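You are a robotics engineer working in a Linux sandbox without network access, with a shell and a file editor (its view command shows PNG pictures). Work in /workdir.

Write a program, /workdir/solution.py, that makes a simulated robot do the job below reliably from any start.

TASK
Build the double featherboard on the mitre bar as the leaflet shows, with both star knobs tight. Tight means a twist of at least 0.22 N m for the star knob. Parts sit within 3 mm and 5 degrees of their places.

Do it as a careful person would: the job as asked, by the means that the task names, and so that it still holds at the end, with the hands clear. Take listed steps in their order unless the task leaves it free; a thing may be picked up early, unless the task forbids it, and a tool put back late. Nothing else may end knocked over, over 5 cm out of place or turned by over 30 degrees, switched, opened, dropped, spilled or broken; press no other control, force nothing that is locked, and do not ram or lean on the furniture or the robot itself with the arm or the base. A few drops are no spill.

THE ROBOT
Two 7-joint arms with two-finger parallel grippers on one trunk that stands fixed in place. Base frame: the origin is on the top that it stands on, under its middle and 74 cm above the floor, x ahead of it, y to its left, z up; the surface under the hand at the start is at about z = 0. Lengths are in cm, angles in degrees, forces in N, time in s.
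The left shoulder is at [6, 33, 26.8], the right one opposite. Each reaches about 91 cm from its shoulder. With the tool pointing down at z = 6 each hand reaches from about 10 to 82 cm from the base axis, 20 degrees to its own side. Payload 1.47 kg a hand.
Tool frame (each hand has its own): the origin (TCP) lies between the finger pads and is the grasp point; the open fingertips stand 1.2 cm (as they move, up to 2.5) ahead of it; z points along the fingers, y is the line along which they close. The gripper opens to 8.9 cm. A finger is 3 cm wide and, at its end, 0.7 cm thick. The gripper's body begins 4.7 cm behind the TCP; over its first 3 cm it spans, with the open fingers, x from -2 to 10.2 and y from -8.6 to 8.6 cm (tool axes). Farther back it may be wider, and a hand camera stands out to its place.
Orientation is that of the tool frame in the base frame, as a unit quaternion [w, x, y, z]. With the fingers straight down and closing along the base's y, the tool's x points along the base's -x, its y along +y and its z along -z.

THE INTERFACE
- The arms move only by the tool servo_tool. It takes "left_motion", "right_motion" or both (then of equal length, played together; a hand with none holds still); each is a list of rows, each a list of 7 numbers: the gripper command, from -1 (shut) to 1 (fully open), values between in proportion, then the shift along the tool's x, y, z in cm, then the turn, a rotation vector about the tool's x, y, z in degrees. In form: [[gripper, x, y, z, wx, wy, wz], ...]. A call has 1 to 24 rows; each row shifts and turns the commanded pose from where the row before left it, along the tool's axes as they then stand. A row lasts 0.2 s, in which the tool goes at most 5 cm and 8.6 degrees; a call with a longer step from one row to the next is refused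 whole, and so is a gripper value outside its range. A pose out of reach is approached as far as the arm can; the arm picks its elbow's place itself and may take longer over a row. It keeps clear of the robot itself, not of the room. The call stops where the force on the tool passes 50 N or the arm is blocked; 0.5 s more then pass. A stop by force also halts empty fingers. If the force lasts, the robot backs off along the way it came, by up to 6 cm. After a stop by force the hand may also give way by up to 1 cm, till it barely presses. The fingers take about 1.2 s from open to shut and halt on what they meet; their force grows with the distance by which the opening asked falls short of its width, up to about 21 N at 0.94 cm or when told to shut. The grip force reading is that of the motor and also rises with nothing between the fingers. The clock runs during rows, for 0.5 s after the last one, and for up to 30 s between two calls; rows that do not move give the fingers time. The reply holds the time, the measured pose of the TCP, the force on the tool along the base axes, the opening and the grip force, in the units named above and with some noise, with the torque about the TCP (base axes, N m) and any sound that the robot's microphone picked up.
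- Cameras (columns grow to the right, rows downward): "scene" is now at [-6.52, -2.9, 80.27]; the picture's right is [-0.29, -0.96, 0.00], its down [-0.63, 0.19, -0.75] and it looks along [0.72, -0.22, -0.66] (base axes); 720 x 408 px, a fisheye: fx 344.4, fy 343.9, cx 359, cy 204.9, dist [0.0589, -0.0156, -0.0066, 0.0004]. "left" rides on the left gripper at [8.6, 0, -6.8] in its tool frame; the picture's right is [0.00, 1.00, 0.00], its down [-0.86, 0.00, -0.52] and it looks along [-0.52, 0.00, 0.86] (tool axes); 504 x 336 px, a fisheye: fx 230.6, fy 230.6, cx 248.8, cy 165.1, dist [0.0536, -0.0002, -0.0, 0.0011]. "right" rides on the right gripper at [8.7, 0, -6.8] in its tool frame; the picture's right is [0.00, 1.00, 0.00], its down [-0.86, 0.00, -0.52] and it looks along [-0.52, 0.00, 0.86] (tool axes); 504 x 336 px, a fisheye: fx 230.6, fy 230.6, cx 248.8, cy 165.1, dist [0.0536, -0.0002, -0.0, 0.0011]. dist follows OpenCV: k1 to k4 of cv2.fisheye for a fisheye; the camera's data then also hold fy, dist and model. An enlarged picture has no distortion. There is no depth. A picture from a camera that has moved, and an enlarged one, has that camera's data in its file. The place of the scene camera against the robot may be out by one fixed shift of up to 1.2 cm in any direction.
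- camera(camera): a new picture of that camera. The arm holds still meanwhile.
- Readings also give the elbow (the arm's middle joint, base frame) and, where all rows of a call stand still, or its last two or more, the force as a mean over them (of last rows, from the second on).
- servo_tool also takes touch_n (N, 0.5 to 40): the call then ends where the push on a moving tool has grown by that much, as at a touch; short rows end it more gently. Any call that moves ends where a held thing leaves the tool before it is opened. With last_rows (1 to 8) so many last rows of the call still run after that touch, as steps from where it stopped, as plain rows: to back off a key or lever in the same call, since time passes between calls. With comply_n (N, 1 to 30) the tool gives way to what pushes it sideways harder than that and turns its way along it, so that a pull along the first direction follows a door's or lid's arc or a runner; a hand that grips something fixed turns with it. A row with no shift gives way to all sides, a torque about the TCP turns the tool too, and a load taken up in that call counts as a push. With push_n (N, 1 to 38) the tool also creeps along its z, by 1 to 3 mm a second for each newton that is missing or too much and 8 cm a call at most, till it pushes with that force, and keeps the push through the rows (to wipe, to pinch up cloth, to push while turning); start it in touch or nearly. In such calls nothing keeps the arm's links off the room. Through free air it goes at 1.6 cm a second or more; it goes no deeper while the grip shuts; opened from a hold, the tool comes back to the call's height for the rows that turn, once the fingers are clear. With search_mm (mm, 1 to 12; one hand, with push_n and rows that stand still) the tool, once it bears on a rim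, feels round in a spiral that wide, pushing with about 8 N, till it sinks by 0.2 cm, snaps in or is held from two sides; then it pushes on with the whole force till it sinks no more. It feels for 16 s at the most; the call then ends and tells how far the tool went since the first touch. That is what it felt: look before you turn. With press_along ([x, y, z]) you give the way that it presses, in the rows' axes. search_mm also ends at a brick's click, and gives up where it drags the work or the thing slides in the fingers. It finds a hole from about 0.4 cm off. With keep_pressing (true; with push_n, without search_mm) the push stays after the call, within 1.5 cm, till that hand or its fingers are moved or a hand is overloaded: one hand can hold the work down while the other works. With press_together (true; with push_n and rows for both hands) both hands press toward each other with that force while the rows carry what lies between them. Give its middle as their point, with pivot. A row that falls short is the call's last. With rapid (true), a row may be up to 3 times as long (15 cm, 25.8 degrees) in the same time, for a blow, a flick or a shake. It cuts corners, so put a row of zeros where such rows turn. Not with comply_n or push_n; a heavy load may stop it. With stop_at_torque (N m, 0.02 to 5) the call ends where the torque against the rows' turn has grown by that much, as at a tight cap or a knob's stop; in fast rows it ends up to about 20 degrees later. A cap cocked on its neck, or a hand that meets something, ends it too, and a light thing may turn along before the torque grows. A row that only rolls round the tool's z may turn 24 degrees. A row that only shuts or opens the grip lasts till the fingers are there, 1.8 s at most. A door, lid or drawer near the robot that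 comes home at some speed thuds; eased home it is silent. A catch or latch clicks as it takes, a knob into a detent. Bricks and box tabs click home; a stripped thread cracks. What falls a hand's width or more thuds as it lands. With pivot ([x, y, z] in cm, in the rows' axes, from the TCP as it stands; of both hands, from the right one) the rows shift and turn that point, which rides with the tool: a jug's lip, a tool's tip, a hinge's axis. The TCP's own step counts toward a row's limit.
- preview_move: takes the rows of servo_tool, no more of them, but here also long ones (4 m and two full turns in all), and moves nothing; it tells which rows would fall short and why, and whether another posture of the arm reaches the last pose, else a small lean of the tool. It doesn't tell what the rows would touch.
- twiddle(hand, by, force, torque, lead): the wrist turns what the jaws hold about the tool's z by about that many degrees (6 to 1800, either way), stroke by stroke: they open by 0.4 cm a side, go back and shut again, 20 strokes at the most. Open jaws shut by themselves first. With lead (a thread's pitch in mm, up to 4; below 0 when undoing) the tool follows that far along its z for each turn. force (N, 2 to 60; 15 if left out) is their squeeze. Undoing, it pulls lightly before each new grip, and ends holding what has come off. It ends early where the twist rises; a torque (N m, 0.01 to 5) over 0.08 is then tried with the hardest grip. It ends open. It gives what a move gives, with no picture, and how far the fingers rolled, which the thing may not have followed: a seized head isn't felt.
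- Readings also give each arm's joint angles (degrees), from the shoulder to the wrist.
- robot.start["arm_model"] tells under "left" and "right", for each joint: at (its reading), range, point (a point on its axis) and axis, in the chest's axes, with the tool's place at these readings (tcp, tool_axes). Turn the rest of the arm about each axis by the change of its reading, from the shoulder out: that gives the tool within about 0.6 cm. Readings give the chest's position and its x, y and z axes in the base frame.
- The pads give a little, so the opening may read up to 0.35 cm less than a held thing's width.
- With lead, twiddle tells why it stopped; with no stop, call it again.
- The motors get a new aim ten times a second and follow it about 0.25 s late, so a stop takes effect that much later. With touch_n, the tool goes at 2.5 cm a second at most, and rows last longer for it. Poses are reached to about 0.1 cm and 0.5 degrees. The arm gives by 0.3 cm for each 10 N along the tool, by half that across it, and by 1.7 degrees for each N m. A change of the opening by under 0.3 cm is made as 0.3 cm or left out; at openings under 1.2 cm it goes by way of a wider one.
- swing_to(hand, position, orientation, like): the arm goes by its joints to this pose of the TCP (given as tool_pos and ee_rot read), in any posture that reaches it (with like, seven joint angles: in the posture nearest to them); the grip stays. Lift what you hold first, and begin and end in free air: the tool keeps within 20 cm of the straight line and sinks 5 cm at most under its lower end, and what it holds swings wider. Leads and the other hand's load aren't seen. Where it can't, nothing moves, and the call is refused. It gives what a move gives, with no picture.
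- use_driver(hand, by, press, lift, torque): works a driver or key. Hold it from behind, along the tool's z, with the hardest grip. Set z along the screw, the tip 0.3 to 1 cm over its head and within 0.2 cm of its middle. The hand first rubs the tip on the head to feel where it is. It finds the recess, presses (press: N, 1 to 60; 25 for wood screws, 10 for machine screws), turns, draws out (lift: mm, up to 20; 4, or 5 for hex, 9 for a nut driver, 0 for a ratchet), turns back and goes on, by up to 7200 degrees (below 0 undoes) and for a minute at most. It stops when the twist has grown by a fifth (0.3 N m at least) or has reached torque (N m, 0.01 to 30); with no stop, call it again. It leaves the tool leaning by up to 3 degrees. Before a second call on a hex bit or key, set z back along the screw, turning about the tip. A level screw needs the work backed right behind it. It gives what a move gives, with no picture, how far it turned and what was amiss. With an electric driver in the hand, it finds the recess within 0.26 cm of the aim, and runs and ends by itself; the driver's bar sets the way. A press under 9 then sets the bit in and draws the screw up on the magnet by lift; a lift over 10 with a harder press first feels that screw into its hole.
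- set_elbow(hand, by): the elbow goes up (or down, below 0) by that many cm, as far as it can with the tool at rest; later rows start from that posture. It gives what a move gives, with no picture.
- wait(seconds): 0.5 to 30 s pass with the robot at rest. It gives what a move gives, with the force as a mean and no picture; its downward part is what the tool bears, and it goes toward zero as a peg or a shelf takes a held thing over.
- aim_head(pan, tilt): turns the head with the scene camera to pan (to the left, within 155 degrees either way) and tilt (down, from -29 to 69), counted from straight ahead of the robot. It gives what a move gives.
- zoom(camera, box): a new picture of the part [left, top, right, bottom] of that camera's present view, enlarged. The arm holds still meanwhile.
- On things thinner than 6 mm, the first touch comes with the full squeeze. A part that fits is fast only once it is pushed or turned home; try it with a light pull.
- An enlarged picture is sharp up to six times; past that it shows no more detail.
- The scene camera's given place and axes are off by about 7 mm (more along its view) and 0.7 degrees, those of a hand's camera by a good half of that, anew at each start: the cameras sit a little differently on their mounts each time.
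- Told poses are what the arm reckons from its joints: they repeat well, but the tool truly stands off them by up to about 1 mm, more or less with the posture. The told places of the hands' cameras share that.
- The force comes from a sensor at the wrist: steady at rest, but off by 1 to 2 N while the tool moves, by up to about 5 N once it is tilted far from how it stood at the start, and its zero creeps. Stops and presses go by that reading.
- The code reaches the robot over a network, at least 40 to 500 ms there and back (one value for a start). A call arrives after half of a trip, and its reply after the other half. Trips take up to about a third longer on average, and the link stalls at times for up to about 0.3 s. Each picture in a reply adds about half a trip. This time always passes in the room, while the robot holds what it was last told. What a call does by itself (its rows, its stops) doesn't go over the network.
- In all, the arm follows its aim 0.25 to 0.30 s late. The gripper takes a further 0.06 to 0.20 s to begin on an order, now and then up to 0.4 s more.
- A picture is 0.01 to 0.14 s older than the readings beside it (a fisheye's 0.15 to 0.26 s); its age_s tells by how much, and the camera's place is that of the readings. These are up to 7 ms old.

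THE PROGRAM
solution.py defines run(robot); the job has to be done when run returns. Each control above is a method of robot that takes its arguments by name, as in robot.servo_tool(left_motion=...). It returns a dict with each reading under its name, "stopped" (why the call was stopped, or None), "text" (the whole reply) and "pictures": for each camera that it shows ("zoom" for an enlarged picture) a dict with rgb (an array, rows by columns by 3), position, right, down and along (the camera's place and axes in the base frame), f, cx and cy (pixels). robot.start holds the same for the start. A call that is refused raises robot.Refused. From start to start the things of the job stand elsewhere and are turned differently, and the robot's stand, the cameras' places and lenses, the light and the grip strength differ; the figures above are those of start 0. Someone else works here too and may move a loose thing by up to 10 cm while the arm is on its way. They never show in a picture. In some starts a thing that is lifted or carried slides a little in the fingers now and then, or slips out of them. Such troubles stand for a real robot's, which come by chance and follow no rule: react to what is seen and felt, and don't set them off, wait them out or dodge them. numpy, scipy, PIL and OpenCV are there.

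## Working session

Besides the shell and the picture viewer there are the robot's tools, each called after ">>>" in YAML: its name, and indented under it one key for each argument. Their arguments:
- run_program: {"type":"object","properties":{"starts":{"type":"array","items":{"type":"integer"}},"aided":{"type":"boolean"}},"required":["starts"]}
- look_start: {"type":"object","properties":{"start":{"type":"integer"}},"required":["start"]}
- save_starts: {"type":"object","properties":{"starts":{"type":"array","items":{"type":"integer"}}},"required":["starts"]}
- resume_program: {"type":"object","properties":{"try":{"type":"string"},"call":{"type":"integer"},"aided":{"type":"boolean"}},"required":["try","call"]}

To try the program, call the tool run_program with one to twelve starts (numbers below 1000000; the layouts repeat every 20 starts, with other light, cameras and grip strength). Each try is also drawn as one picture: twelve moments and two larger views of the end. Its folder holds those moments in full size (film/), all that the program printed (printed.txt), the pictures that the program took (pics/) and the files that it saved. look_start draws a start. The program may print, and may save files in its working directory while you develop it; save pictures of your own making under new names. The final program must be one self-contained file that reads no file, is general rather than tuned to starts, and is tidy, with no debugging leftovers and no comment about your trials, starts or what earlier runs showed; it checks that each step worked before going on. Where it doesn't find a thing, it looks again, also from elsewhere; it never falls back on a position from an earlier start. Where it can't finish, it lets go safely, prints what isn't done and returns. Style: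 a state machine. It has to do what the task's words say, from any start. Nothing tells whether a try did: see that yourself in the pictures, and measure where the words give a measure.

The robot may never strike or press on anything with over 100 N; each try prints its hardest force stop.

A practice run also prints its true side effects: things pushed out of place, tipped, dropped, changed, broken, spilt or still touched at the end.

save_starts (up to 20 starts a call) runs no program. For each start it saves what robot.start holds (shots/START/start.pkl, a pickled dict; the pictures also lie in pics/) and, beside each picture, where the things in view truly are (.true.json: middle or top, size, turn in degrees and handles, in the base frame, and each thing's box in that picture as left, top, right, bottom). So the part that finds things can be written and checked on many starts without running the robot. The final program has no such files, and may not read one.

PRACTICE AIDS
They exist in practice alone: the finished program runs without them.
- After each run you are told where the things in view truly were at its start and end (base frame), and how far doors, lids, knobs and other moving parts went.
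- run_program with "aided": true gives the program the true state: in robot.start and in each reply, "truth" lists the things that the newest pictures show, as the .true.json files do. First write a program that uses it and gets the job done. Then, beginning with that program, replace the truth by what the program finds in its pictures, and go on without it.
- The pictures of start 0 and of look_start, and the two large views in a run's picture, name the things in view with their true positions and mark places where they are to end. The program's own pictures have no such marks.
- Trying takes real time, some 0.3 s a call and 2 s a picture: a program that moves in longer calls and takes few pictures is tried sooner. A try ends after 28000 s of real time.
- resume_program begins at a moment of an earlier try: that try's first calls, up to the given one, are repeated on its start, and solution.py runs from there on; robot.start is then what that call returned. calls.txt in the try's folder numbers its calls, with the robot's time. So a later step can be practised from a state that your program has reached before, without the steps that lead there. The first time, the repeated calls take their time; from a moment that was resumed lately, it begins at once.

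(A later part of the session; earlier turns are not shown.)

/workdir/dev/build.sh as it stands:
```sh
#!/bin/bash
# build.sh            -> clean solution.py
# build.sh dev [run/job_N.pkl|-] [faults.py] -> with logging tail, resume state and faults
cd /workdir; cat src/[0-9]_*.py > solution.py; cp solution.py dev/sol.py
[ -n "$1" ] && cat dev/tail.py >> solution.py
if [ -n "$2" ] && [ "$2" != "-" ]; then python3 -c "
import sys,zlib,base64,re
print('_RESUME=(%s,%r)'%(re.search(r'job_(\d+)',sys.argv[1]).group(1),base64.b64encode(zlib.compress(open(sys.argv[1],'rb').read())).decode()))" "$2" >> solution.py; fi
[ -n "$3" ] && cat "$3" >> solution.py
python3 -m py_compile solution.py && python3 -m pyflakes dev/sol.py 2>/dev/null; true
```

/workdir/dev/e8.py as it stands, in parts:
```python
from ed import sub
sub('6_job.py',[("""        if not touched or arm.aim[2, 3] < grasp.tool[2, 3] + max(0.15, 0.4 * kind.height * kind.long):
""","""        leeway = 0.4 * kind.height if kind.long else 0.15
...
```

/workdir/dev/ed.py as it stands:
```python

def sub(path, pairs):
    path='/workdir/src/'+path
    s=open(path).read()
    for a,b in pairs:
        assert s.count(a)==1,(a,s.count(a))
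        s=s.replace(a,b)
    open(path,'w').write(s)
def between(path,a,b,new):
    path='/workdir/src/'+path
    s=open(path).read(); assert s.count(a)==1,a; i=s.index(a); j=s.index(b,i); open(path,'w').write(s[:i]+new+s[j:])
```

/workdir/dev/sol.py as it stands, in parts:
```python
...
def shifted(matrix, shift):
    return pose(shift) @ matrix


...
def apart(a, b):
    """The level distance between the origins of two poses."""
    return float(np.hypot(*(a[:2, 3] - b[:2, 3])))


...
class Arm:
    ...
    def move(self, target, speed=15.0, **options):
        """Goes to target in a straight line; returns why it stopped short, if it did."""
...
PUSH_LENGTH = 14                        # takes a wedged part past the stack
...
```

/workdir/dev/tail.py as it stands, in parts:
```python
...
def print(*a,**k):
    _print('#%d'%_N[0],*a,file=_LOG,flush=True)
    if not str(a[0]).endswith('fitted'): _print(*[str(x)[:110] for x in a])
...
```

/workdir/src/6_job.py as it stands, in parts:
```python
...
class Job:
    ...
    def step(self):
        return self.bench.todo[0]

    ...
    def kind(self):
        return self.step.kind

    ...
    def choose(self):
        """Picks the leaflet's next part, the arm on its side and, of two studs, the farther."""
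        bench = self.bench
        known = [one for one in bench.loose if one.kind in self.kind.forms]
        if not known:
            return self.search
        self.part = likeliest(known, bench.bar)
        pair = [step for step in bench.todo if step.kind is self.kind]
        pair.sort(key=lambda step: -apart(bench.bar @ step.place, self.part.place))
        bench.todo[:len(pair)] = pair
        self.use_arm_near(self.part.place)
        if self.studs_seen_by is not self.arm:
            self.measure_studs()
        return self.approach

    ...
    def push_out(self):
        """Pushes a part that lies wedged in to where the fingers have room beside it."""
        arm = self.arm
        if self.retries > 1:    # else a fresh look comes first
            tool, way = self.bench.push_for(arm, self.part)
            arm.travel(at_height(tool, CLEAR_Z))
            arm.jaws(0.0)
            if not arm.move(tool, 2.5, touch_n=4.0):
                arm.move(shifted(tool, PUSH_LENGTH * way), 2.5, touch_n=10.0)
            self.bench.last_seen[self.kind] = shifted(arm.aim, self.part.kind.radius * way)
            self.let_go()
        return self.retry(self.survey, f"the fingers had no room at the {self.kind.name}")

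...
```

>>> run_program:
  starts: [7700,7703,7708,7714,7706,7716]
  aided: true

```text
start 7700: the program ran to its end; ended at 1131 s after 515 calls; force stops 0; side effects: none; picture: runs/059_start7700/film.png
truly, at the start (base frame, cm): walnut comb middle [41.8, 26.3, 2.8], turned -86.0 degrees; maple comb middle [41.7, -22.9, 2.8], turned -93.0 degrees; clamp strap middle [40.5, 2.0, 3.2], turned -90.0 degrees; spacer middle [31.5, 22.0, 3.1], turned -90.0 degrees; thick washer middle [25.0, 22.0, 3.3], turned -90.0 degrees; spacer middle [31.5, 28.0, 3.1], turned -90.0 degrees; thick washer middle [25.0, 28.0, 3.3], turned -90.0 degrees; star knob middle [29.5, -18.0, 3.4], turned -90.0 degrees; star knob middle [29.5, -25.5, 3.4], turned -90.0 degrees; featherboard leaflet middle [63.6, 7.9, 13.3], turned -88.0 degrees; featherboard kit board middle [34.5, 2.0, 1.8], turned -90.0 degrees; mitre bar middle [28.5, 2.0, 6.1], turned -90.0 degrees
truly, at the end (base frame, cm): walnut comb middle [29.7, 1.3, 3.7], turned -89.0 degrees; maple comb middle [29.7, 1.2, 7.5], turned -89.0 degrees; clamp strap middle [28.5, 2.0, 8.7], turned -89.0 degrees; spacer middle [28.5, -2.5, 5.6], turned -131.0 degrees; thick washer middle [28.5, -2.5, 9.2], turned -88.0 degrees; spacer middle [28.4, 6.6, 5.6], turned -89.0 degrees; thick washer middle [28.4, 6.5, 9.2], turned -108.0 degrees; star knob middle [28.6, -2.5, 10.8], turned 162.0 degrees; star knob middle [28.4, 6.5, 10.8], turned 106.0 degrees; mitre bar middle [28.5, 2.0, 6.1], turned -89.0 degrees; featherboard kit board middle [34.5, 2.0, 1.8], turned -90.0 degrees; featherboard leaflet middle [63.6, 7.9, 13.3], turned -88.0 degrees
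the walnut comb slipped in the fingers or out of them
the spacer slipped in the fingers or out of them
the spacer has moved
DROP 8.0 [('star k', [36.2, -5.9, 3.7], 175.0, 90), ('star k', [29.5, -25.5, 3.4], -90.0, 0)]
the star knob slipped in the fingers or out of them
the star knob has moved
the fingers had no room at the star knob
the star knob has to be stood up
DROP 0.2 [('star k', [28.6, -2.4, 11.5], -29.0, 0), ('star k', [28.4, 6.6, 10.8], 106.0, 0)]
the star knob slipped in the fingers or out of them
the featherboard is built
max left elbow y 32.89

start 7703: the program ran to its end; ended at 958 s after 453 calls; force stops 0; side effects: none; picture: runs/059_start7703/film.png
truly, at the start (base frame, cm): walnut comb middle [41.8, 31.3, 2.8], turned -86.0 degrees; maple comb middle [41.7, -17.9, 2.8], turned -93.0 degrees; clamp strap middle [40.5, 7.0, 3.2], turned -90.0 degrees; spacer middle [31.5, 27.0, 3.1], turned -90.0 degrees; thick washer middle [25.0, 27.0, 3.3], turned -90.0 degrees; spacer middle [31.5, 33.0, 3.1], turned -90.0 degrees; thick washer middle [25.0, 33.0, 3.3], turned -90.0 degrees; star knob middle [29.5, -13.0, 3.4], turned -90.0 degrees; star knob middle [29.5, -20.5, 3.4], turned -90.0 degrees; featherboard leaflet middle [62.8, 8.5, 13.3], turned -90.0 degrees; featherboard kit board middle [34.5, 7.0, 1.8], turned -90.0 degrees; mitre bar middle [28.5, 7.0, 6.1], turned -90.0 degrees
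truly, at the end (base frame, cm): walnut comb middle [29.7, 6.3, 3.7], turned -89.0 degrees; maple comb middle [29.8, 6.3, 7.5], turned -89.0 degrees; clamp strap middle [28.5, 7.1, 8.7], turned -89.0 degrees; spacer middle [28.6, 2.5, 5.6], turned -89.0 degrees; thick washer middle [28.5, 2.5, 9.2], turned -112.0 degrees; spacer middle [28.5, 11.6, 5.6], turned -90.0 degrees; thick washer middle [28.4, 11.6, 9.2], turned -68.0 degrees; star knob middle [28.6, 2.6, 10.8], turned -134.0 degrees; star knob middle [28.5, 11.6, 10.8], turned -137.0 degrees; mitre bar middle [28.5, 7.1, 6.1], turned -89.0 degrees; featherboard kit board middle [34.5, 7.0, 1.8], turned -90.0 degrees; featherboard leaflet middle [62.8, 8.5, 13.3], turned -90.0 degrees
DROP 5.7 [('star k', [28.8, 7.1, 10.5], -90.0, 0), ('star k', [29.5, -20.5, 3.4], -90.0, 0)]
the star knob slipped in the fingers or out of them
DROP 5.8 [('star k', [28.5, 2.5, 10.8], -134.0, 0), ('star k', [28.7, 6.6, 10.5], -91.0, 0)]
the star knob slipped in the fingers or out of them
the featherboard is built
max left elbow y 40.5

start 7708: the program ran to its end; ended at 1296 s after 565 calls; force stops 0; side effects: none; picture: runs/059_start7708/film.png
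truly, at the start (base frame, cm): walnut comb middle [41.7, 16.3, 2.8], turned -86.0 degrees; maple comb middle [41.7, -32.8, 2.8], turned -93.0 degrees; clamp strap middle [40.5, -8.0, 3.2], turned -90.0 degrees; spacer middle [31.5, 12.0, 3.1], turned -90.0 degrees; thick washer middle [25.0, 12.0, 3.3], turned -90.0 degrees; spacer middle [31.5, 18.0, 3.1], turned -90.0 degrees; thick washer middle [25.0, 18.0, 3.3], turned -90.0 degrees; star knob middle [29.5, -28.0, 3.4], turned -90.0 degrees; star knob middle [29.5, -35.5, 3.4], turned -90.0 degrees; featherboard kit board middle [34.5, -8.0, 1.8], turned -90.0 degrees; featherboard leaflet middle [63.1, -6.7, 13.3], turned -86.0 degrees; mitre bar middle [28.5, -8.0, 6.1], turned -90.0 degrees
truly, at the end (base frame, cm): walnut comb middle [29.7, -8.8, 3.7], turned -89.0 degrees; maple comb middle [29.7, -8.7, 7.5], turned -89.0 degrees; clamp strap middle [28.5, -8.0, 8.7], turned -89.0 degrees; spacer middle [28.5, -12.5, 5.6], turned -89.0 degrees; thick washer middle [28.5, -12.5, 9.2], turned -90.0 degrees; spacer middle [28.5, -3.4, 5.6], turned -89.0 degrees; thick washer middle [28.4, -3.5, 9.2], turned -89.0 degrees; star knob middle [28.6, -12.5, 10.8], turned -135.0 degrees; star knob middle [28.4, -3.5, 10.8], turned 106.0 degrees; mitre bar middle [28.5, -8.0, 6.1], turned -89.0 degrees; featherboard kit board middle [34.5, -8.0, 1.8], turned -90.0 degrees; featherboard leaflet middle [63.1, -6.7, 13.3], turned -86.0 degrees
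DROP 8.6 [('star k', [36.0, -9.2, 3.4], -82.0, 180), ('star k', [29.5, -35.5, 3.4], -90.0, 0)]
the star knob slipped in the fingers or out of them
the star knob is no longer where it was
the star knob has to be stood up
the star knob has to be stood up
DROP 7.3 [('star k', [38.7, -14.8, 3.4], -96.0, 180), ('star k', [28.4, -3.5, 10.8], 106.0, 0)]
the star knob slipped in the fingers or out of them
the star knob has moved
the star knob has to be stood up
the star knob has to be stood up
the featherboard is built
max left elbow y 32.7

start 7714: the program ran to its end; ended at 911 s after 414 calls; force stops 0; side effects: none; picture: runs/059_start7714/film.png
truly, at the start (base frame, cm): walnut comb middle [41.7, 11.3, 2.8], turned -86.0 degrees; maple comb middle [41.7, -37.8, 2.8], turned -93.0 degrees; clamp strap middle [40.5, -13.0, 3.2], turned -90.0 degrees; spacer middle [31.5, 7.0, 3.1], turned -90.0 degrees; thick washer middle [25.0, 7.0, 3.3], turned -90.0 degrees; spacer middle [31.5, 13.0, 3.1], turned -90.0 degrees; thick washer middle [25.0, 13.0, 3.3], turned -90.0 degrees; star knob middle [29.5, -33.0, 3.4], turned -90.0 degrees; star knob middle [29.5, -40.5, 3.4], turned -90.0 degrees; mitre bar middle [28.5, -13.0, 6.1], turned -90.0 degrees; featherboard kit board middle [34.5, -13.0, 1.8], turned -90.0 degrees; featherboard leaflet middle [63.4, -14.9, 13.3], turned -92.0 degrees
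truly, at the end (base frame, cm): walnut comb middle [29.7, -13.7, 3.7], turned -89.0 degrees; maple comb middle [29.7, -13.7, 7.5], turned -89.0 degrees; clamp strap middle [28.5, -12.9, 8.7], turned -89.0 degrees; spacer middle [28.6, -17.5, 5.6], turned -94.0 degrees; thick washer middle [28.6, -17.4, 9.2], turned -89.0 degrees; spacer middle [28.4, -8.4, 5.6], turned -88.0 degrees; thick washer middle [28.4, -8.5, 9.2], turned -90.0 degrees; star knob middle [28.4, -8.5, 10.8], turned 107.0 degrees; star knob middle [28.6, -17.5, 10.8], turned 106.0 degrees; mitre bar middle [28.5, -13.0, 6.1], turned -89.0 degrees; featherboard kit board middle [34.5, -13.0, 1.8], turned -90.0 degrees; featherboard leaflet middle [63.4, -14.9, 13.3], turned -92.0 degrees
the walnut comb does not lie as it seemed
the walnut comb has moved
DROP 6.9 [('star k', [28.8, -14.6, 10.5], -90.0, 0), ('star k', [29.5, -40.5, 3.4], -90.0, 0)]
the star knob slipped in the fingers or out of them
DROP 0.1 [('star k', [28.4, -8.5, 10.8], 107.0, 0), ('star k', [28.6, -17.5, 11.5], -88.0, 0)]
the star knob slipped in the fingers or out of them
the featherboard is built
max left elbow y 31.21

start 7706: the program ran to its end; ended at 818 s after 428 calls; force stops 0; side effects: none; picture: runs/059_start7706/film.png
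truly, at the start (base frame, cm): walnut comb middle [41.7, 21.3, 2.8], turned -86.0 degrees; maple comb middle [41.7, -27.8, 2.8], turned -93.0 degrees; clamp strap middle [40.5, -3.0, 3.2], turned -90.0 degrees; spacer middle [31.5, 17.0, 3.1], turned -90.0 degrees; thick washer middle [25.0, 17.0, 3.3], turned -90.0 degrees; spacer middle [31.5, 23.0, 3.1], turned -90.0 degrees; thick washer middle [25.0, 23.0, 3.3], turned -90.0 degrees; star knob middle [29.5, -23.0, 3.4], turned -90.0 degrees; star knob middle [29.5, -30.5, 3.4], turned -90.0 degrees; mitre bar middle [28.5, -3.0, 6.1], turned -90.0 degrees; featherboard kit board middle [34.5, -3.0, 1.8], turned -90.0 degrees; featherboard leaflet middle [63.3, 4.0, 13.3], turned -93.0 degrees
truly, at the end (base frame, cm): walnut comb middle [29.7, -3.8, 3.7], turned -89.0 degrees; maple comb middle [29.7, -3.8, 7.5], turned -89.0 degrees; clamp strap middle [28.4, -3.1, 8.7], turned -89.0 degrees; spacer middle [28.6, -7.5, 5.6], turned -89.0 degrees; thick washer middle [28.5, -7.6, 9.2], turned -88.0 degrees; spacer middle [28.5, 1.4, 5.6], turned -89.0 degrees; thick washer middle [28.4, 1.4, 9.2], turned -90.0 degrees; star knob middle [38.2, 18.0, 3.7], turned 180.0 degrees; star knob middle [28.4, 1.4, 10.8], turned 108.0 degrees; featherboard kit board middle [34.5, -3.0, 1.8], turned -90.0 degrees; mitre bar middle [28.5, -3.1, 6.1], turned -89.0 degrees; featherboard leaflet middle [63.3, 4.0, 13.3], turned -93.0 degrees
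DROP 8.3 [('star k', [31.1, 1.2, 10.4], 103.0, 148), ('star k', [29.5, -30.5, 3.4], -90.0, 0)]
the star knob slipped in the fingers or out of them
the star knob is no longer where it was
the star knob has moved
the fingers had no room at the star knob
the fingers had no room at the star knob
the right hand does not get clear of the board
the right hand does not get clear of the board
the right hand does not get clear of the board
the right hand does not get clear of the board
the right hand does not get clear of the board
the right hand does not get clear of the board
the right hand does not get clear of the board
the right hand does not get clear of the board
the right hand does not get clear of the board
the right hand does not get clear of the board
the right hand does not get clear of the board
the right hand does not get clear of the board
not done: star knob
max left elbow y 32.99

start 7716: the program ran to its end; ended at 1130 s after 508 calls; force stops 0; side effects: none; picture: runs/059_start7716/film.png
truly, at the start (base frame, cm): walnut comb middle [41.7, 16.3, 2.8], turned -86.0 degrees; maple comb middle [41.7, -32.8, 2.8], turned -93.0 degrees; clamp strap middle [40.5, -8.0, 3.2], turned -90.0 degrees; spacer middle [31.5, 12.0, 3.1], turned -90.0 degrees; thick washer middle [25.0, 12.0, 3.3], turned -90.0 degrees; spacer middle [31.5, 18.0, 3.1], turned -90.0 degrees; thick washer middle [25.0, 18.0, 3.3], turned -90.0 degrees; star knob middle [29.5, -28.0, 3.4], turned -90.0 degrees; star knob middle [29.5, -35.5, 3.4], turned -90.0 degrees; featherboard leaflet middle [63.1, -10.7, 13.3], turned -92.0 degrees; featherboard kit board middle [34.5, -8.0, 1.8], turned -90.0 degrees; mitre bar middle [28.5, -8.0, 6.1], turned -90.0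 degrees
truly, at the end (base frame, cm): walnut comb middle [29.7, -8.9, 3.7], turned -89.0 degrees; maple comb middle [29.7, -8.9, 7.5], turned -89.0 degrees; clamp strap middle [28.5, -8.0, 8.7], turned -89.0 degrees; spacer middle [28.6, -12.5, 5.6], turned -89.0 degrees; thick washer middle [28.5, -12.6, 9.2], turned -90.0 degrees; spacer middle [28.5, -3.6, 5.6], turned -89.0 degrees; thick washer middle [28.4, -3.6, 9.2], turned -90.0 degrees; star knob middle [28.6, -12.6, 10.8], turned 106.0 degrees; star knob middle [28.7, -11.5, 13.6], turned -89.0 degrees; mitre bar middle [28.5, -8.1, 6.1], turned -89.0 degrees; featherboard kit board middle [34.5, -8.0, 1.8], turned -90.0 degrees; featherboard leaflet middle [63.1, -10.7, 13.3], turned -92.0 degrees
DROP 3.0 [('star k', [28.8, -5.7, 10.5], -91.0, 0), ('star k', [29.5, -35.5, 3.4], -90.0, 0)]
the star knob slipped in the fingers or out of them
DROP 8.4 [('star k', [28.6, -12.6, 10.8], 106.0, 0), ('star k', [28.7, -11.5, 13.6], -89.0, 0)]
the star knob slipped in the fingers or out of them
the star knob is no longer where it was
the star knob is no longer where it was
the star knob is no longer where it was
the star knob is no longer where it was
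the star knob is no longer where it was
no loose star knob is in sight
the star knob is no longer where it was
the star knob is no longer where it was
no loose star knob is in sight
the star knob is no longer where it was
not done: star knob
max left elbow y 32.61
```

```bash
cd /workdir; R=runs/059_start7706; grep -n "DROP" $R/log.txt | cut -c1-60; sed -n '/DROP/,$p' $R/log.txt | grep -v resting | cut -c1-200 | head -110
```

```text
138:  #308 DROP 8.26 [('star k', [31.1, 1.2, 10.4], 103.0, 1
  #308 DROP 8.26 [('star k', [31.1, 1.2, 10.4], 103.0, 148), ('star k', [29.5, -30.5, 3.4], -90.0, 0)]
#308 the star knob slipped in the fingers or out of them
#308 > recover 
#310 > verify 
  #315 verify <0.09 0.21 0.01|0.0 0.0 -0.2> 0.15 absent: [0.00]
#315 > choose star knob
  #316 studs <28.54 -2.88 2.00|0.0 0.0 0.3> True [-4.50 4.50] 0.71
#316 > approach 
  #319 loose  []
  #319 loose {'fallen': True} []
  #320 loose  []
  #320 loose {'fallen': True} []
#320 the star knob is no longer where it was
#320 > survey 
  #325 loose  [star k<29.74 -30.12 1.98|0.0 0.0 0.6> m0.82 t1.35]
  #325 loose  []
  #325 loose {'fallen': True} [star k<29.74 -30.12 1.98|0.0 0.0 0.6> m0.82 t1.35]
  #325 loose {'fallen': True} [star k<32.60 1.54 10.07|121.0 10.1 -118.6> m0.64 t1.63]
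#325 > choose star knob
#325 > approach 
  #328 loose  [star k<29.62 -30.45 2.00|0.0 0.0 0.2> m0.94 t1.08]
  #328 loose {'fallen': True} [star k<29.62 -30.45 2.00|0.0 0.0 0.2> m0.94 t1.08]
#333 > grasp 
  #337 held <-0.01 0.00 3.12|0.1 0.1 90.1> <0.03 -0.00 3.08|-0.1 0.2 89.8> 0.80 star k ref
#337 > carry 
#342 > enter 
  #344 held <-0.01 -0.00 3.12|-0.1 0.2 89.8> <-0.02 -0.01 3.12|-0.3 0.0 89.6> 0.79 star k 
  #346 sunk 10.10 seat 9.43 True [0.70 1.20 -0.30]
#346 > start_thread 
#352 > tighten 
  #357 tight 1763.00
#357 > verify 
  #365 verify <-0.09 -0.10 0.01|0.0 0.0 18.1> 0.87 absent: [0.00]
#365 star knob fitted
  #366 studs <28.56 -2.92 2.00|0.0 0.0 0.3> True [-4.50] 0.56
#366 > choose star knob
#366 > approach 
  #370 loose  []
  #370 loose {'fallen': True} []
  #371 loose  []
  #371 loose {'fallen': True} [star k<38.37 3.87 3.70|-77.9 61.4 80.6> m0.75 t1.37]
#371 the star knob has moved
#371 > choose star knob
#371 > approach 
  #374 loose  []
  #374 loose {'fallen': True} [star k<38.30 3.76 3.76|-77.5 63.1 78.7> m0.83 t1.25]
#374 > push_out 
#374 the fingers had no room at the star knob
#374 > survey 
  #379 loose  []
  #379 loose  []
  #379 loose {'fallen': True} []
  #379 loose {'fallen': True} [star k<38.34 3.79 3.74|-79.0 65.5 78.0> m0.59 t1.08]
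#379 > choose star knob
#379 > approach 
  #382 loose  []
  #382 loose {'fallen': True} [star k<38.35 3.78 3.80|-77.9 63.1 78.6> m0.82 t1.27]
#382 > push_out 
#391 the fingers had no room at the star knob
#391 > survey 
#392 the right hand does not get clear of the board
#392 > recover 
#394 > survey 
#395 the right hand does not get clear of the board
#395 > recover 
#397 > survey 
#398 the right hand does not get clear of the board
#398 > recover 
#400 > survey 
#401 the right hand does not get clear of the board
#401 > recover 
#403 > survey 
#404 the right hand does not get clear of the board
#404 > recover 
#406 > survey 
#407 the right hand does not get clear of the board
#407 > recover 
#409 > survey 
#410 the right hand does not get clear of the board
#410 > recover 
#412 > survey 
#413 the right hand does not get clear of the board
#413 > recover 
#415 > survey 
#416 the right hand does not get clear of the board
#416 > recover 
#418 > survey 
#419 the right hand does not get clear of the board
#419 > recover 
#421 > survey 
#422 the right hand does not get clear of the board
#422 > recover 
#424 > survey 
#425 the right hand does not get clear of the board
#425 > give_up 
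#428 not done: star knob
#428 max left elbow y 32.99
```

```bash
cd /workdir; R=runs/059_start7706; grep -v "^   truth" $R/trace.txt | tail -45 | cut -c1-260
```

```text
384 servo_tool right 766.6 [38.13, 1.75, 14.99] F [0.6, 0.1, 0.0] T [0.0, 0.1, -0.01] w 8.89 e -23.18 j4 122.9 j7 36.5 g 0.0  
385 servo_tool right 768.7 [38.1, 1.75, 14.95] F [0.4, 0.4, -0.6] T [-0.06, 0.08, -0.01] w 0.0 e -23.18 j4 123.0 j7 36.5 g 16.4  
386 servo_tool right 773.0 [38.05, 1.76, 6.12] F [0.4, 0.3, -0.7] T [-0.04, 0.07, -0.01] w 0.0 e -17.49 j4 126.2 j7 27.0 g 16.5  
387 servo_tool right 778.5 [37.99, 13.27, 6.15] F [0.8, 0.3, -0.7] T [-0.05, 0.14, -0.02] w 0.0 e -11.61 j4 103.9 j7 33.7 g 16.7  
388 servo_tool right 780.0 [38.02, 14.71, 6.13] F [0.4, 0.6, -0.5] T [-0.1, 0.06, -0.02] w 0.0 e -10.61 j4 100.5 j7 33.7 g 15.7  ['right hand out of reach, approached as far as the arm can: row 4 (row 4: the arm would meet the other arm; short by 0.5 cm and 0.
389 servo_tool right 781.3 [38.02, 14.71, 6.13] F [0.4, 0.8, -0.5] T [-0.12, 0.07, -0.02] w 1.21 e -10.61 j4 100.5 j7 33.7 g 0.1  
390 servo_tool right 782.2 [38.02, 14.71, 6.13] F [0.3, 0.8, -0.7] T [-0.13, 0.05, -0.02] w 1.21 e -10.61 j4 100.5 j7 33.7 g 0.1  
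391 servo_tool right 783.3 [37.98, 14.67, 7.26] F [0.4, 0.5, -0.4] T [-0.06, 0.07, -0.01] w 1.21 e -10.79 j4 100.3 j7 33.4 g 0.1  ['right hand out of reach, approached as far as the arm can: row 2 (row 2: the arm would meet the other arm; short by 1.1 cm and 0
392 servo_tool right 784.3 [38.02, 14.71, 8.34] F [0.5, 0.6, -0.5] T [-0.09, 0.1, -0.01] w 1.21 e -10.91 j4 99.8 j7 33.0 g 0.1  ['right hand out of reach, approached as far as the arm can: row 1 (row 1: the arm would meet the other arm; short by 1.1 cm and 0.0
393 servo_tool right 785.2 [38.01, 14.7, 8.32] F [0.7, 0.7, -0.6] T [-0.11, 0.13, -0.01] w 1.21 e -10.81 j4 99.8 j7 33.0 g 0.0  
394 servo_tool right 786.3 [38.0, 14.68, 9.4] F [0.7, 0.5, -0.5] T [-0.07, 0.11, -0.01] w 1.21 e -10.89 j4 99.4 j7 32.7 g 0.0  ['right hand out of reach, approached as far as the arm can: row 2 (row 2: the arm would meet the other arm; short by 1.1 cm and 0.0 
395 servo_tool right 787.7 [38.01, 14.63, 11.55] F [0.4, 0.2, -0.6] T [-0.03, 0.07, -0.01] w 1.21 e -9.78 j4 97.7 j7 28.4 g 0.2  ['right hand out of reach, approached as far as the arm can: row 2 (row 2: the arm would meet the other arm; short by 2.1 cm and 0.
396 servo_tool right 788.6 [38.01, 14.63, 11.53] F [0.5, 0.3, -0.7] T [-0.04, 0.08, -0.01] w 1.21 e -9.78 j4 97.7 j7 28.4 g 0.1  
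397 servo_tool right 789.5 [38.01, 14.63, 11.53] F [0.5, 0.4, -0.7] T [-0.05, 0.08, -0.01] w 1.21 e -9.78 j4 97.7 j7 28.4 g 0.1  ['right hand out of reach, approached as far as the arm can: row 1 (row 1: the arm would meet the other arm; short by 1.1 cm and 0.
398 servo_tool right 790.4 [38.01, 14.63, 11.53] F [0.5, 0.2, -0.6] T [-0.02, 0.08, -0.01] w 1.21 e -9.78 j4 97.7 j7 28.4 g 0.1  ['right hand out of reach, approached as far as the arm can: row 1 (row 1: the arm would meet the other arm; short by 2.1 cm and 0.
399 servo_tool right 791.3 [38.01, 14.63, 11.53] F [0.5, 0.3, -0.6] T [-0.03, 0.08, -0.02] w 1.21 e -9.78 j4 97.7 j7 28.4 g 0.0  
400 servo_tool right 792.2 [38.01, 14.63, 11.53] F [0.3, 0.2, -0.6] T [-0.03, 0.06, -0.01] w 1.21 e -9.78 j4 97.7 j7 28.4 g 0.0  ['right hand out of reach, approached as far as the arm can: row 1 (row 1: the arm would meet the other arm; short by 1.1 cm and 0.
401 servo_tool right 793.1 [38.01, 14.63, 11.53] F [0.4, 0.2, -0.8] T [-0.03, 0.07, -0.01] w 1.21 e -9.78 j4 97.7 j7 28.4 g 0.0  ['right hand out of reach, approached as far as the arm can: row 1 (row 1: the arm would meet the other arm; short by 2.1 cm and 0.
402 servo_tool right 794.0 [38.01, 14.63, 11.53] F [0.5, 0.2, -0.7] T [-0.03, 0.08, -0.01] w 1.21 e -9.78 j4 97.7 j7 28.4 g 0.1  
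403 servo_tool right 794.9 [38.01, 14.63, 11.53] F [0.2, 0.3, -0.7] T [-0.04, 0.04, -0.01] w 1.21 e -9.78 j4 97.7 j7 28.4 g 0.0  ['right hand out of reach, approached as far as the arm can: row 1 (row 1: the arm would meet the other arm; short by 1.1 cm and 0.
404 servo_tool right 795.8 [38.01, 14.63, 11.53] F [0.3, 0.2, -0.7] T [-0.03, 0.06, -0.01] w 1.21 e -9.78 j4 97.7 j7 28.4 g 0.1  ['right hand out of reach, approached as far as the arm can: row 1 (row 1: the arm would meet the other arm; short by 2.1 cm and 0.
405 servo_tool right 796.7 [38.01, 14.63, 11.53] F [0.2, 0.4, -0.8] T [-0.05, 0.04, -0.01] w 1.21 e -9.78 j4 97.7 j7 28.4 g 0.1  
406 servo_tool right 797.6 [38.01, 14.63, 11.53] F [0.3, 0.3, -0.7] T [-0.04, 0.05, -0.01] w 1.21 e -9.78 j4 97.7 j7 28.4 g 0.1  ['right hand out of reach, approached as far as the arm can: row 1 (row 1: the arm would meet the other arm; short by 1.1 cm and 0.
407 servo_tool right 798.5 [38.01, 14.63, 11.53] F [0.4, 0.4, -0.6] T [-0.05, 0.07, -0.02] w 1.21 e -9.78 j4 97.7 j7 28.4 g 0.0  ['right hand out of reach, approached as far as the arm can: row 1 (row 1: the arm would meet the other arm; short by 2.1 cm and 0.
408 servo_tool right 799.4 [38.01, 14.63, 11.53] F [0.3, 0.4, -0.6] T [-0.06, 0.06, -0.01] w 1.21 e -9.78 j4 97.7 j7 28.4 g 0.1  
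409 servo_tool right 800.3 [38.01, 14.63, 11.53] F [0.4, 0.2, -0.7] T [-0.03, 0.07, -0.01] w 1.21 e -9.78 j4 97.7 j7 28.4 g 0.0  ['right hand out of reach, approached as far as the arm can: row 1 (row 1: the arm would meet the other arm; short by 1.1 cm and 0.
410 servo_tool right 801.2 [38.01, 14.63, 11.53] F [0.4, 0.3, -0.8] T [-0.03, 0.06, -0.01] w 1.21 e -9.78 j4 97.7 j7 28.4 g 0.1  ['right hand out of reach, approached as far as the arm can: row 1 (row 1: the arm would meet the other arm; short by 2.1 cm and 0.
411 servo_tool right 802.1 [38.01, 14.63, 11.53] F [0.4, 0.2, -0.6] T [-0.03, 0.06, -0.02] w 1.21 e -9.78 j4 97.7 j7 28.4 g 0.0  
412 servo_tool right 803.0 [38.01, 14.63, 11.53] F [0.5, 0.2, -0.6] T [-0.02, 0.08, -0.02] w 1.21 e -9.78 j4 97.7 j7 28.4 g 0.1  ['right hand out of reach, approached as far as the arm can: row 1 (row 1: the arm would meet the other arm; short by 1.1 cm and 0.
413 servo_tool right 803.9 [38.01, 14.63, 11.53] F [0.4, 0.2, -0.7] T [-0.02, 0.07, -0.01] w 1.21 e -9.78 j4 97.7 j7 28.4 g 0.0  ['right hand out of reach, approached as far as the arm can: row 1 (row 1: the arm would meet the other arm; short by 2.1 cm and 0.
414 servo_tool right 804.8 [38.01, 14.63, 11.53] F [0.3, 0.2, -0.6] T [-0.03, 0.05, -0.01] w 1.21 e -9.78 j4 97.7 j7 28.4 g 0.0  
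415 servo_tool right 805.7 [38.01, 14.63, 11.53] F [0.4, 0.1, -0.7] T [-0.01, 0.07, -0.02] w 1.21 e -9.78 j4 97.7 j7 28.4 g 0.1  ['right hand out of reach, approached as far as the arm can: row 1 (row 1: the arm would meet the other arm; short by 1.1 cm and 0.
416 servo_tool right 806.6 [38.01, 14.63, 11.53] F [0.2, 0.2, -0.6] T [-0.03, 0.04, -0.01] w 1.21 e -9.78 j4 97.7 j7 28.4 g 0.1  ['right hand out of reach, approached as far as the arm can: row 1 (row 1: the arm would meet the other arm; short by 2.1 cm and 0.
417 servo_tool right 807.5 [38.01, 14.63, 11.53] F [0.4, 0.2, -0.6] T [-0.03, 0.07, -0.02] w 1.21 e -9.78 j4 97.7 j7 28.4 g 0.1  
418 servo_tool right 808.4 [38.01, 14.63, 11.53] F [0.4, 0.3, -0.6] T [-0.05, 0.08, -0.01] w 1.21 e -9.78 j4 97.7 j7 28.4 g 0.0  ['right hand out of reach, approached as far as the arm can: row 1 (row 1: the arm would meet the other arm; short by 1.1 cm and 0.
419 servo_tool right 809.3 [38.01, 14.63, 11.53] F [0.5, 0.2, -0.7] T [-0.03, 0.09, -0.01] w 1.21 e -9.78 j4 97.7 j7 28.4 g 0.0  ['right hand out of reach, approached as far as the arm can: row 1 (row 1: the arm would meet the other arm; short by 2.1 cm and 0.
420 servo_tool right 810.2 [38.01, 14.63, 11.53] F [0.3, 0.1, -0.7] T [-0.02, 0.05, -0.01] w 1.21 e -9.78 j4 97.7 j7 28.4 g 0.0  
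421 servo_tool right 811.1 [38.01, 14.63, 11.53] F [0.3, 0.2, -0.6] T [-0.03, 0.05, -0.01] w 1.21 e -9.78 j4 97.7 j7 28.4 g 0.1  ['right hand out of reach, approached as far as the arm can: row 1 (row 1: the arm would meet the other arm; short by 1.1 cm and 0.
422 servo_tool right 812.0 [38.01, 14.63, 11.53] F [0.3, 0.1, -0.6] T [-0.01, 0.06, -0.01] w 1.21 e -9.78 j4 97.7 j7 28.4 g 0.0  ['right hand out of reach, approached as far as the arm can: row 1 (row 1: the arm would meet the other arm; short by 2.1 cm and 0.
423 servo_tool right 812.9 [38.01, 14.63, 11.53] F [0.3, 0.3, -0.7] T [-0.04, 0.05, -0.02] w 1.21 e -9.78 j4 97.7 j7 28.4 g 0.1  
424 servo_tool right 813.8 [38.01, 14.63, 11.53] F [0.3, 0.1, -0.7] T [-0.02, 0.05, -0.01] w 1.21 e -9.78 j4 97.7 j7 28.4 g 0.0  ['right hand out of reach, approached as far as the arm can: row 1 (row 1: the arm would meet the other arm; short by 1.1 cm and 0.
425 servo_tool right 814.7 [38.01, 14.63, 11.53] F [0.3, 0.2, -0.8] T [-0.03, 0.06, -0.02] w 1.21 e -9.78 j4 97.7 j7 28.4 g 0.1  ['right hand out of reach, approached as far as the arm can: row 1 (row 1: the arm would meet the other arm; short by 2.1 cm and 0.
426 servo_tool right 815.6 [38.01, 14.63, 11.53] F [0.3, 0.2, -0.6] T [-0.02, 0.06, -0.01] w 1.21 e -9.78 j4 97.7 j7 28.4 g 0.0  
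427 servo_tool right 816.5 [38.01, 14.63, 11.53] F [0.2, 0.1, -0.8] T [-0.01, 0.04, -0.01] w 1.21 e -9.78 j4 97.7 j7 28.4 g 0.0  ['right hand out of reach, approached as far as the arm can: row 1 (row 1: the arm would meet the other arm; short by 1.1 cm and 0.
428 servo_tool right 817.5 [38.01, 14.63, 11.53] F [0.2, 0.2, -0.8] T [-0.03, 0.04, -0.01] w 1.21 e -9.78 j4 97.7 j7 28.4 g 0.1  ['right hand out of reach, approached as far as the arm can: row 1 (row 1: the arm would meet the other arm; short by 2.1 cm and 0.
```

```bash
cd /workdir/dev; python3 - <<'EOF'
from ed import sub
sub('6_job.py',[("""                arm.move(shifted(tool, PUSH_LENGTH * way), 2.5, touch_n=10.0)
            self.bench.last_seen[self.kind] = shifted(arm.aim, self.part.kind.radius * way)
""","""                arm.move(shifted(tool, PUSH_LENGTH * way), 2.5, touch_n=10.0)
                self.bench.last_seen[self.kind] = shifted(arm.aim, self.part.kind.radius * way)
                arm.move(tool, 2.5, touch_n=4.0)    # farther on, the other hand may bar the way up
"""),
("""        pair.sort(key=lambda step: -apart(bench.bar @ step.place, self.part.place))
""","""        pair.sort(key=lambda step: -max(apart(bench.bar @ step.place, one.place) for one in known))
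""")])
EOF
cd ..; dev/build.sh dev - dev/fknob.py
```

```text
(no output)
```

>>> run_program:
  starts: [7706,7716,7705,7711]
  aided: true

```text
start 7706: the program ran to its end; ended at 1186 s after 584 calls; force stops 0; side effects: none; picture: runs/060_start7706/film.png
truly, at the start (base frame, cm): walnut comb middle [41.7, 21.3, 2.8], turned -86.0 degrees; maple comb middle [41.7, -27.8, 2.8], turned -93.0 degrees; clamp strap middle [40.5, -3.0, 3.2], turned -90.0 degrees; spacer middle [31.5, 17.0, 3.1], turned -90.0 degrees; thick washer middle [25.0, 17.0, 3.3], turned -90.0 degrees; spacer middle [31.5, 23.0, 3.1], turned -90.0 degrees; thick washer middle [25.0, 23.0, 3.3], turned -90.0 degrees; star knob middle [29.5, -23.0, 3.4], turned -90.0 degrees; star knob middle [29.5, -30.5, 3.4], turned -90.0 degrees; mitre bar middle [28.5, -3.0, 6.1], turned -90.0 degrees; featherboard kit board middle [34.5, -3.0, 1.8], turned -90.0 degrees; featherboard leaflet middle [63.3, 4.0, 13.3], turned -93.0 degrees
truly, at the end (base frame, cm): walnut comb middle [29.7, -3.8, 3.7], turned -89.0 degrees; maple comb middle [29.7, -3.8, 7.5], turned -89.0 degrees; clamp strap middle [28.5, -3.0, 8.7], turned -89.0 degrees; spacer middle [28.6, -7.5, 5.6], turned -91.0 degrees; thick washer middle [28.6, -7.5, 9.2], turned -87.0 degrees; spacer middle [28.5, 1.4, 5.6], turned -89.0 degrees; thick washer middle [28.4, 1.4, 9.2], turned -88.0 degrees; star knob middle [28.4, 1.4, 10.8], turned -74.0 degrees; star knob middle [28.6, -7.6, 10.8], turned -16.0 degrees; mitre bar middle [28.5, -3.1, 6.1], turned -89.0 degrees; featherboard kit board middle [34.5, -3.0, 1.8], turned -90.0 degrees; featherboard leaflet middle [63.3, 4.0, 13.3], turned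 -93.0 degrees
DROP 8.3 [('star k', [22.3, -5.2, 3.5], 132.0, 58), ('star k', [29.5, -30.5, 3.4], -90.0, 0)]
the star knob slipped in the fingers or out of them
the star knob has moved
the fingers had no room at the star knob
the star knob has to be stood up
the star knob does not lie as it seemed
the star knob has moved
DROP 4.7 [('star k', [28.5, 1.5, 10.8], -74.0, 0), ('star k', [27.6, -17.6, 3.4], 75.0, 180)]
the star knob slipped in the fingers or out of them
the star knob has moved
the star knob has to be stood up
the star knob has to be stood up
the featherboard is built
max left elbow y 33.21

start 7716: the program ran to its end; ended at 1007 s after 469 calls; force stops 0; side effects: none; picture: runs/060_start7716/film.png
truly, at the start (base frame, cm): walnut comb middle [41.7, 16.3, 2.8], turned -86.0 degrees; maple comb middle [41.7, -32.8, 2.8], turned -93.0 degrees; clamp strap middle [40.5, -8.0, 3.2], turned -90.0 degrees; spacer middle [31.5, 12.0, 3.1], turned -90.0 degrees; thick washer middle [25.0, 12.0, 3.3], turned -90.0 degrees; spacer middle [31.5, 18.0, 3.1], turned -90.0 degrees; thick washer middle [25.0, 18.0, 3.3], turned -90.0 degrees; star knob middle [29.5, -28.0, 3.4], turned -90.0 degrees; star knob middle [29.5, -35.5, 3.4], turned -90.0 degrees; featherboard leaflet middle [63.1, -10.7, 13.3], turned -92.0 degrees; featherboard kit board middle [34.5, -8.0, 1.8], turned -90.0 degrees; mitre bar middle [28.5, -8.0, 6.1], turned -90.0 degrees
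truly, at the end (base frame, cm): walnut comb middle [29.7, -8.9, 3.7], turned -89.0 degrees; maple comb middle [29.7, -8.9, 7.5], turned -89.0 degrees; clamp strap middle [28.5, -8.1, 8.7], turned -89.0 degrees; spacer middle [28.6, -12.6, 5.6], turned -89.0 degrees; thick washer middle [28.6, -12.6, 9.2], turned -89.0 degrees; spacer middle [28.4, -3.6, 5.6], turned -89.0 degrees; thick washer middle [28.4, -3.5, 9.2], turned -90.0 degrees; star knob middle [28.4, -3.6, 10.8], turned 105.0 degrees; star knob middle [28.6, -12.6, 10.8], turned -17.0 degrees; mitre bar middle [28.5, -8.1, 6.1], turned -89.0 degrees; featherboard kit board middle [34.5, -8.0, 1.8], turned -90.0 degrees; featherboard leaflet middle [63.1, -10.7, 13.3], turned -92.0 degrees
DROP 3.0 [('star k', [28.8, -5.7, 10.5], -90.0, 0), ('star k', [29.5, -35.5, 3.4], -90.0, 0)]
the star knob slipped in the fingers or out of them
DROP 8.1 [('star k', [28.4, -3.5, 10.8], 105.0, 0), ('star k', [27.8, -22.4, 3.7], -3.0, 90)]
the star knob slipped in the fingers or out of them
the star knob has moved
the star knob has to be stood up
the featherboard is built
max left elbow y 32.61

start 7705: the program ran to its end; ended at 992 s after 496 calls; force stops 0; side effects: none; picture: runs/060_start7705/film.png
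truly, at the start (base frame, cm): walnut comb middle [41.7, 26.3, 2.8], turned -86.0 degrees; maple comb middle [41.7, -22.8, 2.8], turned -93.0 degrees; clamp strap middle [40.5, 2.0, 3.2], turned -90.0 degrees; spacer middle [31.5, 22.0, 3.1], turned -90.0 degrees; thick washer middle [25.0, 22.0, 3.3], turned -90.0 degrees; spacer middle [31.5, 28.0, 3.1], turned -90.0 degrees; thick washer middle [25.0, 28.0, 3.3], turned -90.0 degrees; star knob middle [29.5, -18.0, 3.4], turned -90.0 degrees; star knob middle [29.5, -25.5, 3.4], turned -90.0 degrees; mitre bar middle [28.5, 2.0, 6.1], turned -90.0 degrees; featherboard kit board middle [34.5, 2.0, 1.8], turned -90.0 degrees; featherboard leaflet middle [63.5, 0.5, 13.3], turned -92.0 degrees
truly, at the end (base frame, cm): walnut comb middle [29.7, 1.2, 3.7], turned -89.0 degrees; maple comb middle [29.6, 1.2, 7.5], turned -89.0 degrees; clamp strap middle [28.4, 2.0, 8.7], turned -89.0 degrees; spacer middle [28.5, -2.6, 5.6], turned -89.0 degrees; thick washer middle [28.5, -2.6, 9.2], turned -88.0 degrees; spacer middle [28.4, 6.5, 5.6], turned -90.0 degrees; thick washer middle [28.4, 6.5, 9.2], turned -109.0 degrees; star knob middle [28.4, 6.4, 10.8], turned 106.0 degrees; star knob middle [28.5, -2.6, 10.8], turned -18.0 degrees; mitre bar middle [28.5, 1.9, 6.1], turned -89.0 degrees; featherboard kit board middle [34.5, 2.0, 1.8], turned -90.0 degrees; featherboard leaflet middle [63.5, 0.5, 13.3], turned -92.0 degrees
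DROP 3.2 [('star k', [28.5, 4.4, 10.5], -89.0, 0), ('star k', [29.5, -25.5, 3.4], -90.0, 0)]
the star knob slipped in the fingers or out of them
DROP 1.8 [('star k', [28.4, 6.5, 10.8], 106.0, 0), ('star k', [30.0, -14.9, 3.4], 111.0, 180)]
the star knob slipped in the fingers or out of them
the star knob has moved
the star knob has to be stood up
the star knob has to be stood up
the featherboard is built
max left elbow y 32.92

start 7711: the program ran to its end; ended at 1392 s after 715 calls; force stops 0; side effects: none; picture: runs/060_start7711/film.png
truly, at the start (base frame, cm): walnut comb middle [41.7, 21.3, 2.8], turned -86.0 degrees; maple comb middle [41.7, -27.8, 2.8], turned -93.0 degrees; clamp strap middle [40.5, -3.0, 3.2], turned -90.0 degrees; spacer middle [31.5, 17.0, 3.1], turned -90.0 degrees; thick washer middle [25.0, 17.0, 3.3], turned -90.0 degrees; spacer middle [31.5, 23.0, 3.1], turned -90.0 degrees; thick washer middle [25.0, 23.0, 3.3], turned -90.0 degrees; star knob middle [29.5, -23.0, 3.4], turned -90.0 degrees; star knob middle [29.5, -30.5, 3.4], turned -90.0 degrees; featherboard kit board middle [34.5, -3.0, 1.8], turned -90.0 degrees; featherboard leaflet middle [63.3, -0.6, 13.3], turned -91.0 degrees; mitre bar middle [28.5, -3.0, 6.1], turned -90.0 degrees
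truly, at the end (base frame, cm): walnut comb middle [29.7, -3.9, 3.7], turned -89.0 degrees; maple comb middle [29.6, -3.8, 7.5], turned -89.0 degrees; clamp strap middle [28.4, -3.1, 8.7], turned -89.0 degrees; spacer middle [28.5, -7.5, 5.6], turned -89.0 degrees; thick washer middle [28.6, -7.6, 9.2], turned -90.0 degrees; spacer middle [28.5, 1.5, 5.6], turned -89.0 degrees; thick washer middle [28.4, 1.4, 9.2], turned -90.0 degrees; star knob middle [28.5, 1.4, 10.8], turned 107.0 degrees; star knob middle [37.5, -7.3, 3.7], turned 175.0 degrees; mitre bar middle [28.5, -3.1, 6.1], turned -89.0 degrees; featherboard kit board middle [34.5, -3.0, 1.8], turned -90.0 degrees; featherboard leaflet middle [63.3, -0.6, 13.3], turned -91.0 degrees
DROP 3.7 [('star k', [28.8, -1.7, 10.5], -89.0, 0), ('star k', [29.5, -30.5, 3.4], -90.0, 0)]
the star knob slipped in the fingers or out of them
DROP 1.0 [('star k', [28.5, 1.4, 10.8], 107.0, 0), ('star k', [29.1, -16.0, 3.9], 81.0, 162)]
the star knob slipped in the fingers or out of them
the star knob has moved
the star knob does not lie as it seemed
the star knob does not go onto the studs
the star knob has to be stood up
the fingers had no room at the star knob
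the fingers had no room at the star knob
the fingers had no room at the star knob
the star knob has moved
the fingers had no room at the star knob
the fingers had no room at the star knob
the star knob has moved
the fingers had no room at the star knob
the fingers had no room at the star knob
the fingers had no room at the star knob
not done: star knob
max left elbow y 33.09
```

```bash
cd /workdir; R=runs/060_start7711; awk '/DROP 1.0/,0' $R/log.txt | grep -v "resting\|sunk\|held\|> enter\|> miss\|> start_th\|loose  \[\]" | cut -c1-190 | head -150
```

```text
(no output)
```

```bash
cd /workdir; R=runs/060_start7711; awk '/zoom/{n=$1} /^   truth/{ if (n>400) { match($0,/\(.star knob.*/); s=substr($0,RSTART); print n, s } }' $R/trace.txt | python3 -c "
import sys,re
last=None
for l in sys.stdin:
    k=re.findall(r\"\('star knob', (\[[^\]]*\]), ([-\d.]+), (\d+)\)\",l)
    k=[x for x in k if '10.8' not in x[0]]
    if k!=last: print(l.split()[0],k)
    last=k
" | head -60
```

```text
404 [('[29.1, -16.0, 3.9]', '81.0', '162')]
423 [('[28.6, -7.5, 14.3]', '89.0', '177')]
429 [('[28.7, -11.5, 14.0]', '89.0', '177')]
435 [('[28.7, -7.6, 14.2]', '89.0', '177')]
440 [('[28.7, -7.4, 14.1]', '89.0', '177')]
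445 [('[28.7, -7.8, 14.2]', '89.0', '176')]
450 [('[28.5, -7.5, 14.2]', '89.0', '176')]
455 [('[28.9, -7.7, 14.1]', '89.0', '176')]
460 [('[28.5, -7.8, 14.3]', '89.0', '176')]
465 [('[28.9, -7.4, 14.2]', '89.0', '176')]
470 [('[28.6, -7.1, 14.3]', '89.0', '176')]
475 [('[28.7, -8.1, 14.2]', '89.0', '176')]
480 [('[28.5, -7.3, 14.3]', '89.0', '176')]
485 [('[28.9, -8.0, 14.2]', '89.0', '176')]
490 [('[28.3, -7.5, 14.3]', '89.0', '176')]
495 [('[29.0, -7.9, 14.3]', '89.0', '176')]
500 [('[28.3, -7.7, 14.2]', '90.0', '176')]
505 [('[29.1, -7.7, 14.2]', '90.0', '176')]
510 [('[28.3, -7.9, 14.3]', '90.0', '177')]
515 [('[29.1, -7.4, 14.3]', '89.0', '177')]
520 [('[28.5, -8.0, 14.3]', '90.0', '177')]
537 [('[36.5, -11.9, 3.4]', '120.0', '180')]
566 [('[37.6, -12.4, 3.7]', '-170.0', '90')]
580 [('[37.8, -7.4, 3.7]', '179.0', '90')]
598 [('[37.7, -7.4, 3.7]', '178.0', '90')]
616 [('[37.7, -7.4, 3.7]', '177.0', '90')]
638 [('[37.6, -7.4, 3.7]', '176.0', '90')]
656 [('[37.6, -7.3, 3.7]', '175.0', '90')]
678 [('[37.5, -7.3, 3.7]', '175.0', '90')]
696 [('[37.5, -7.4, 3.7]', '176.0', '90')]
```

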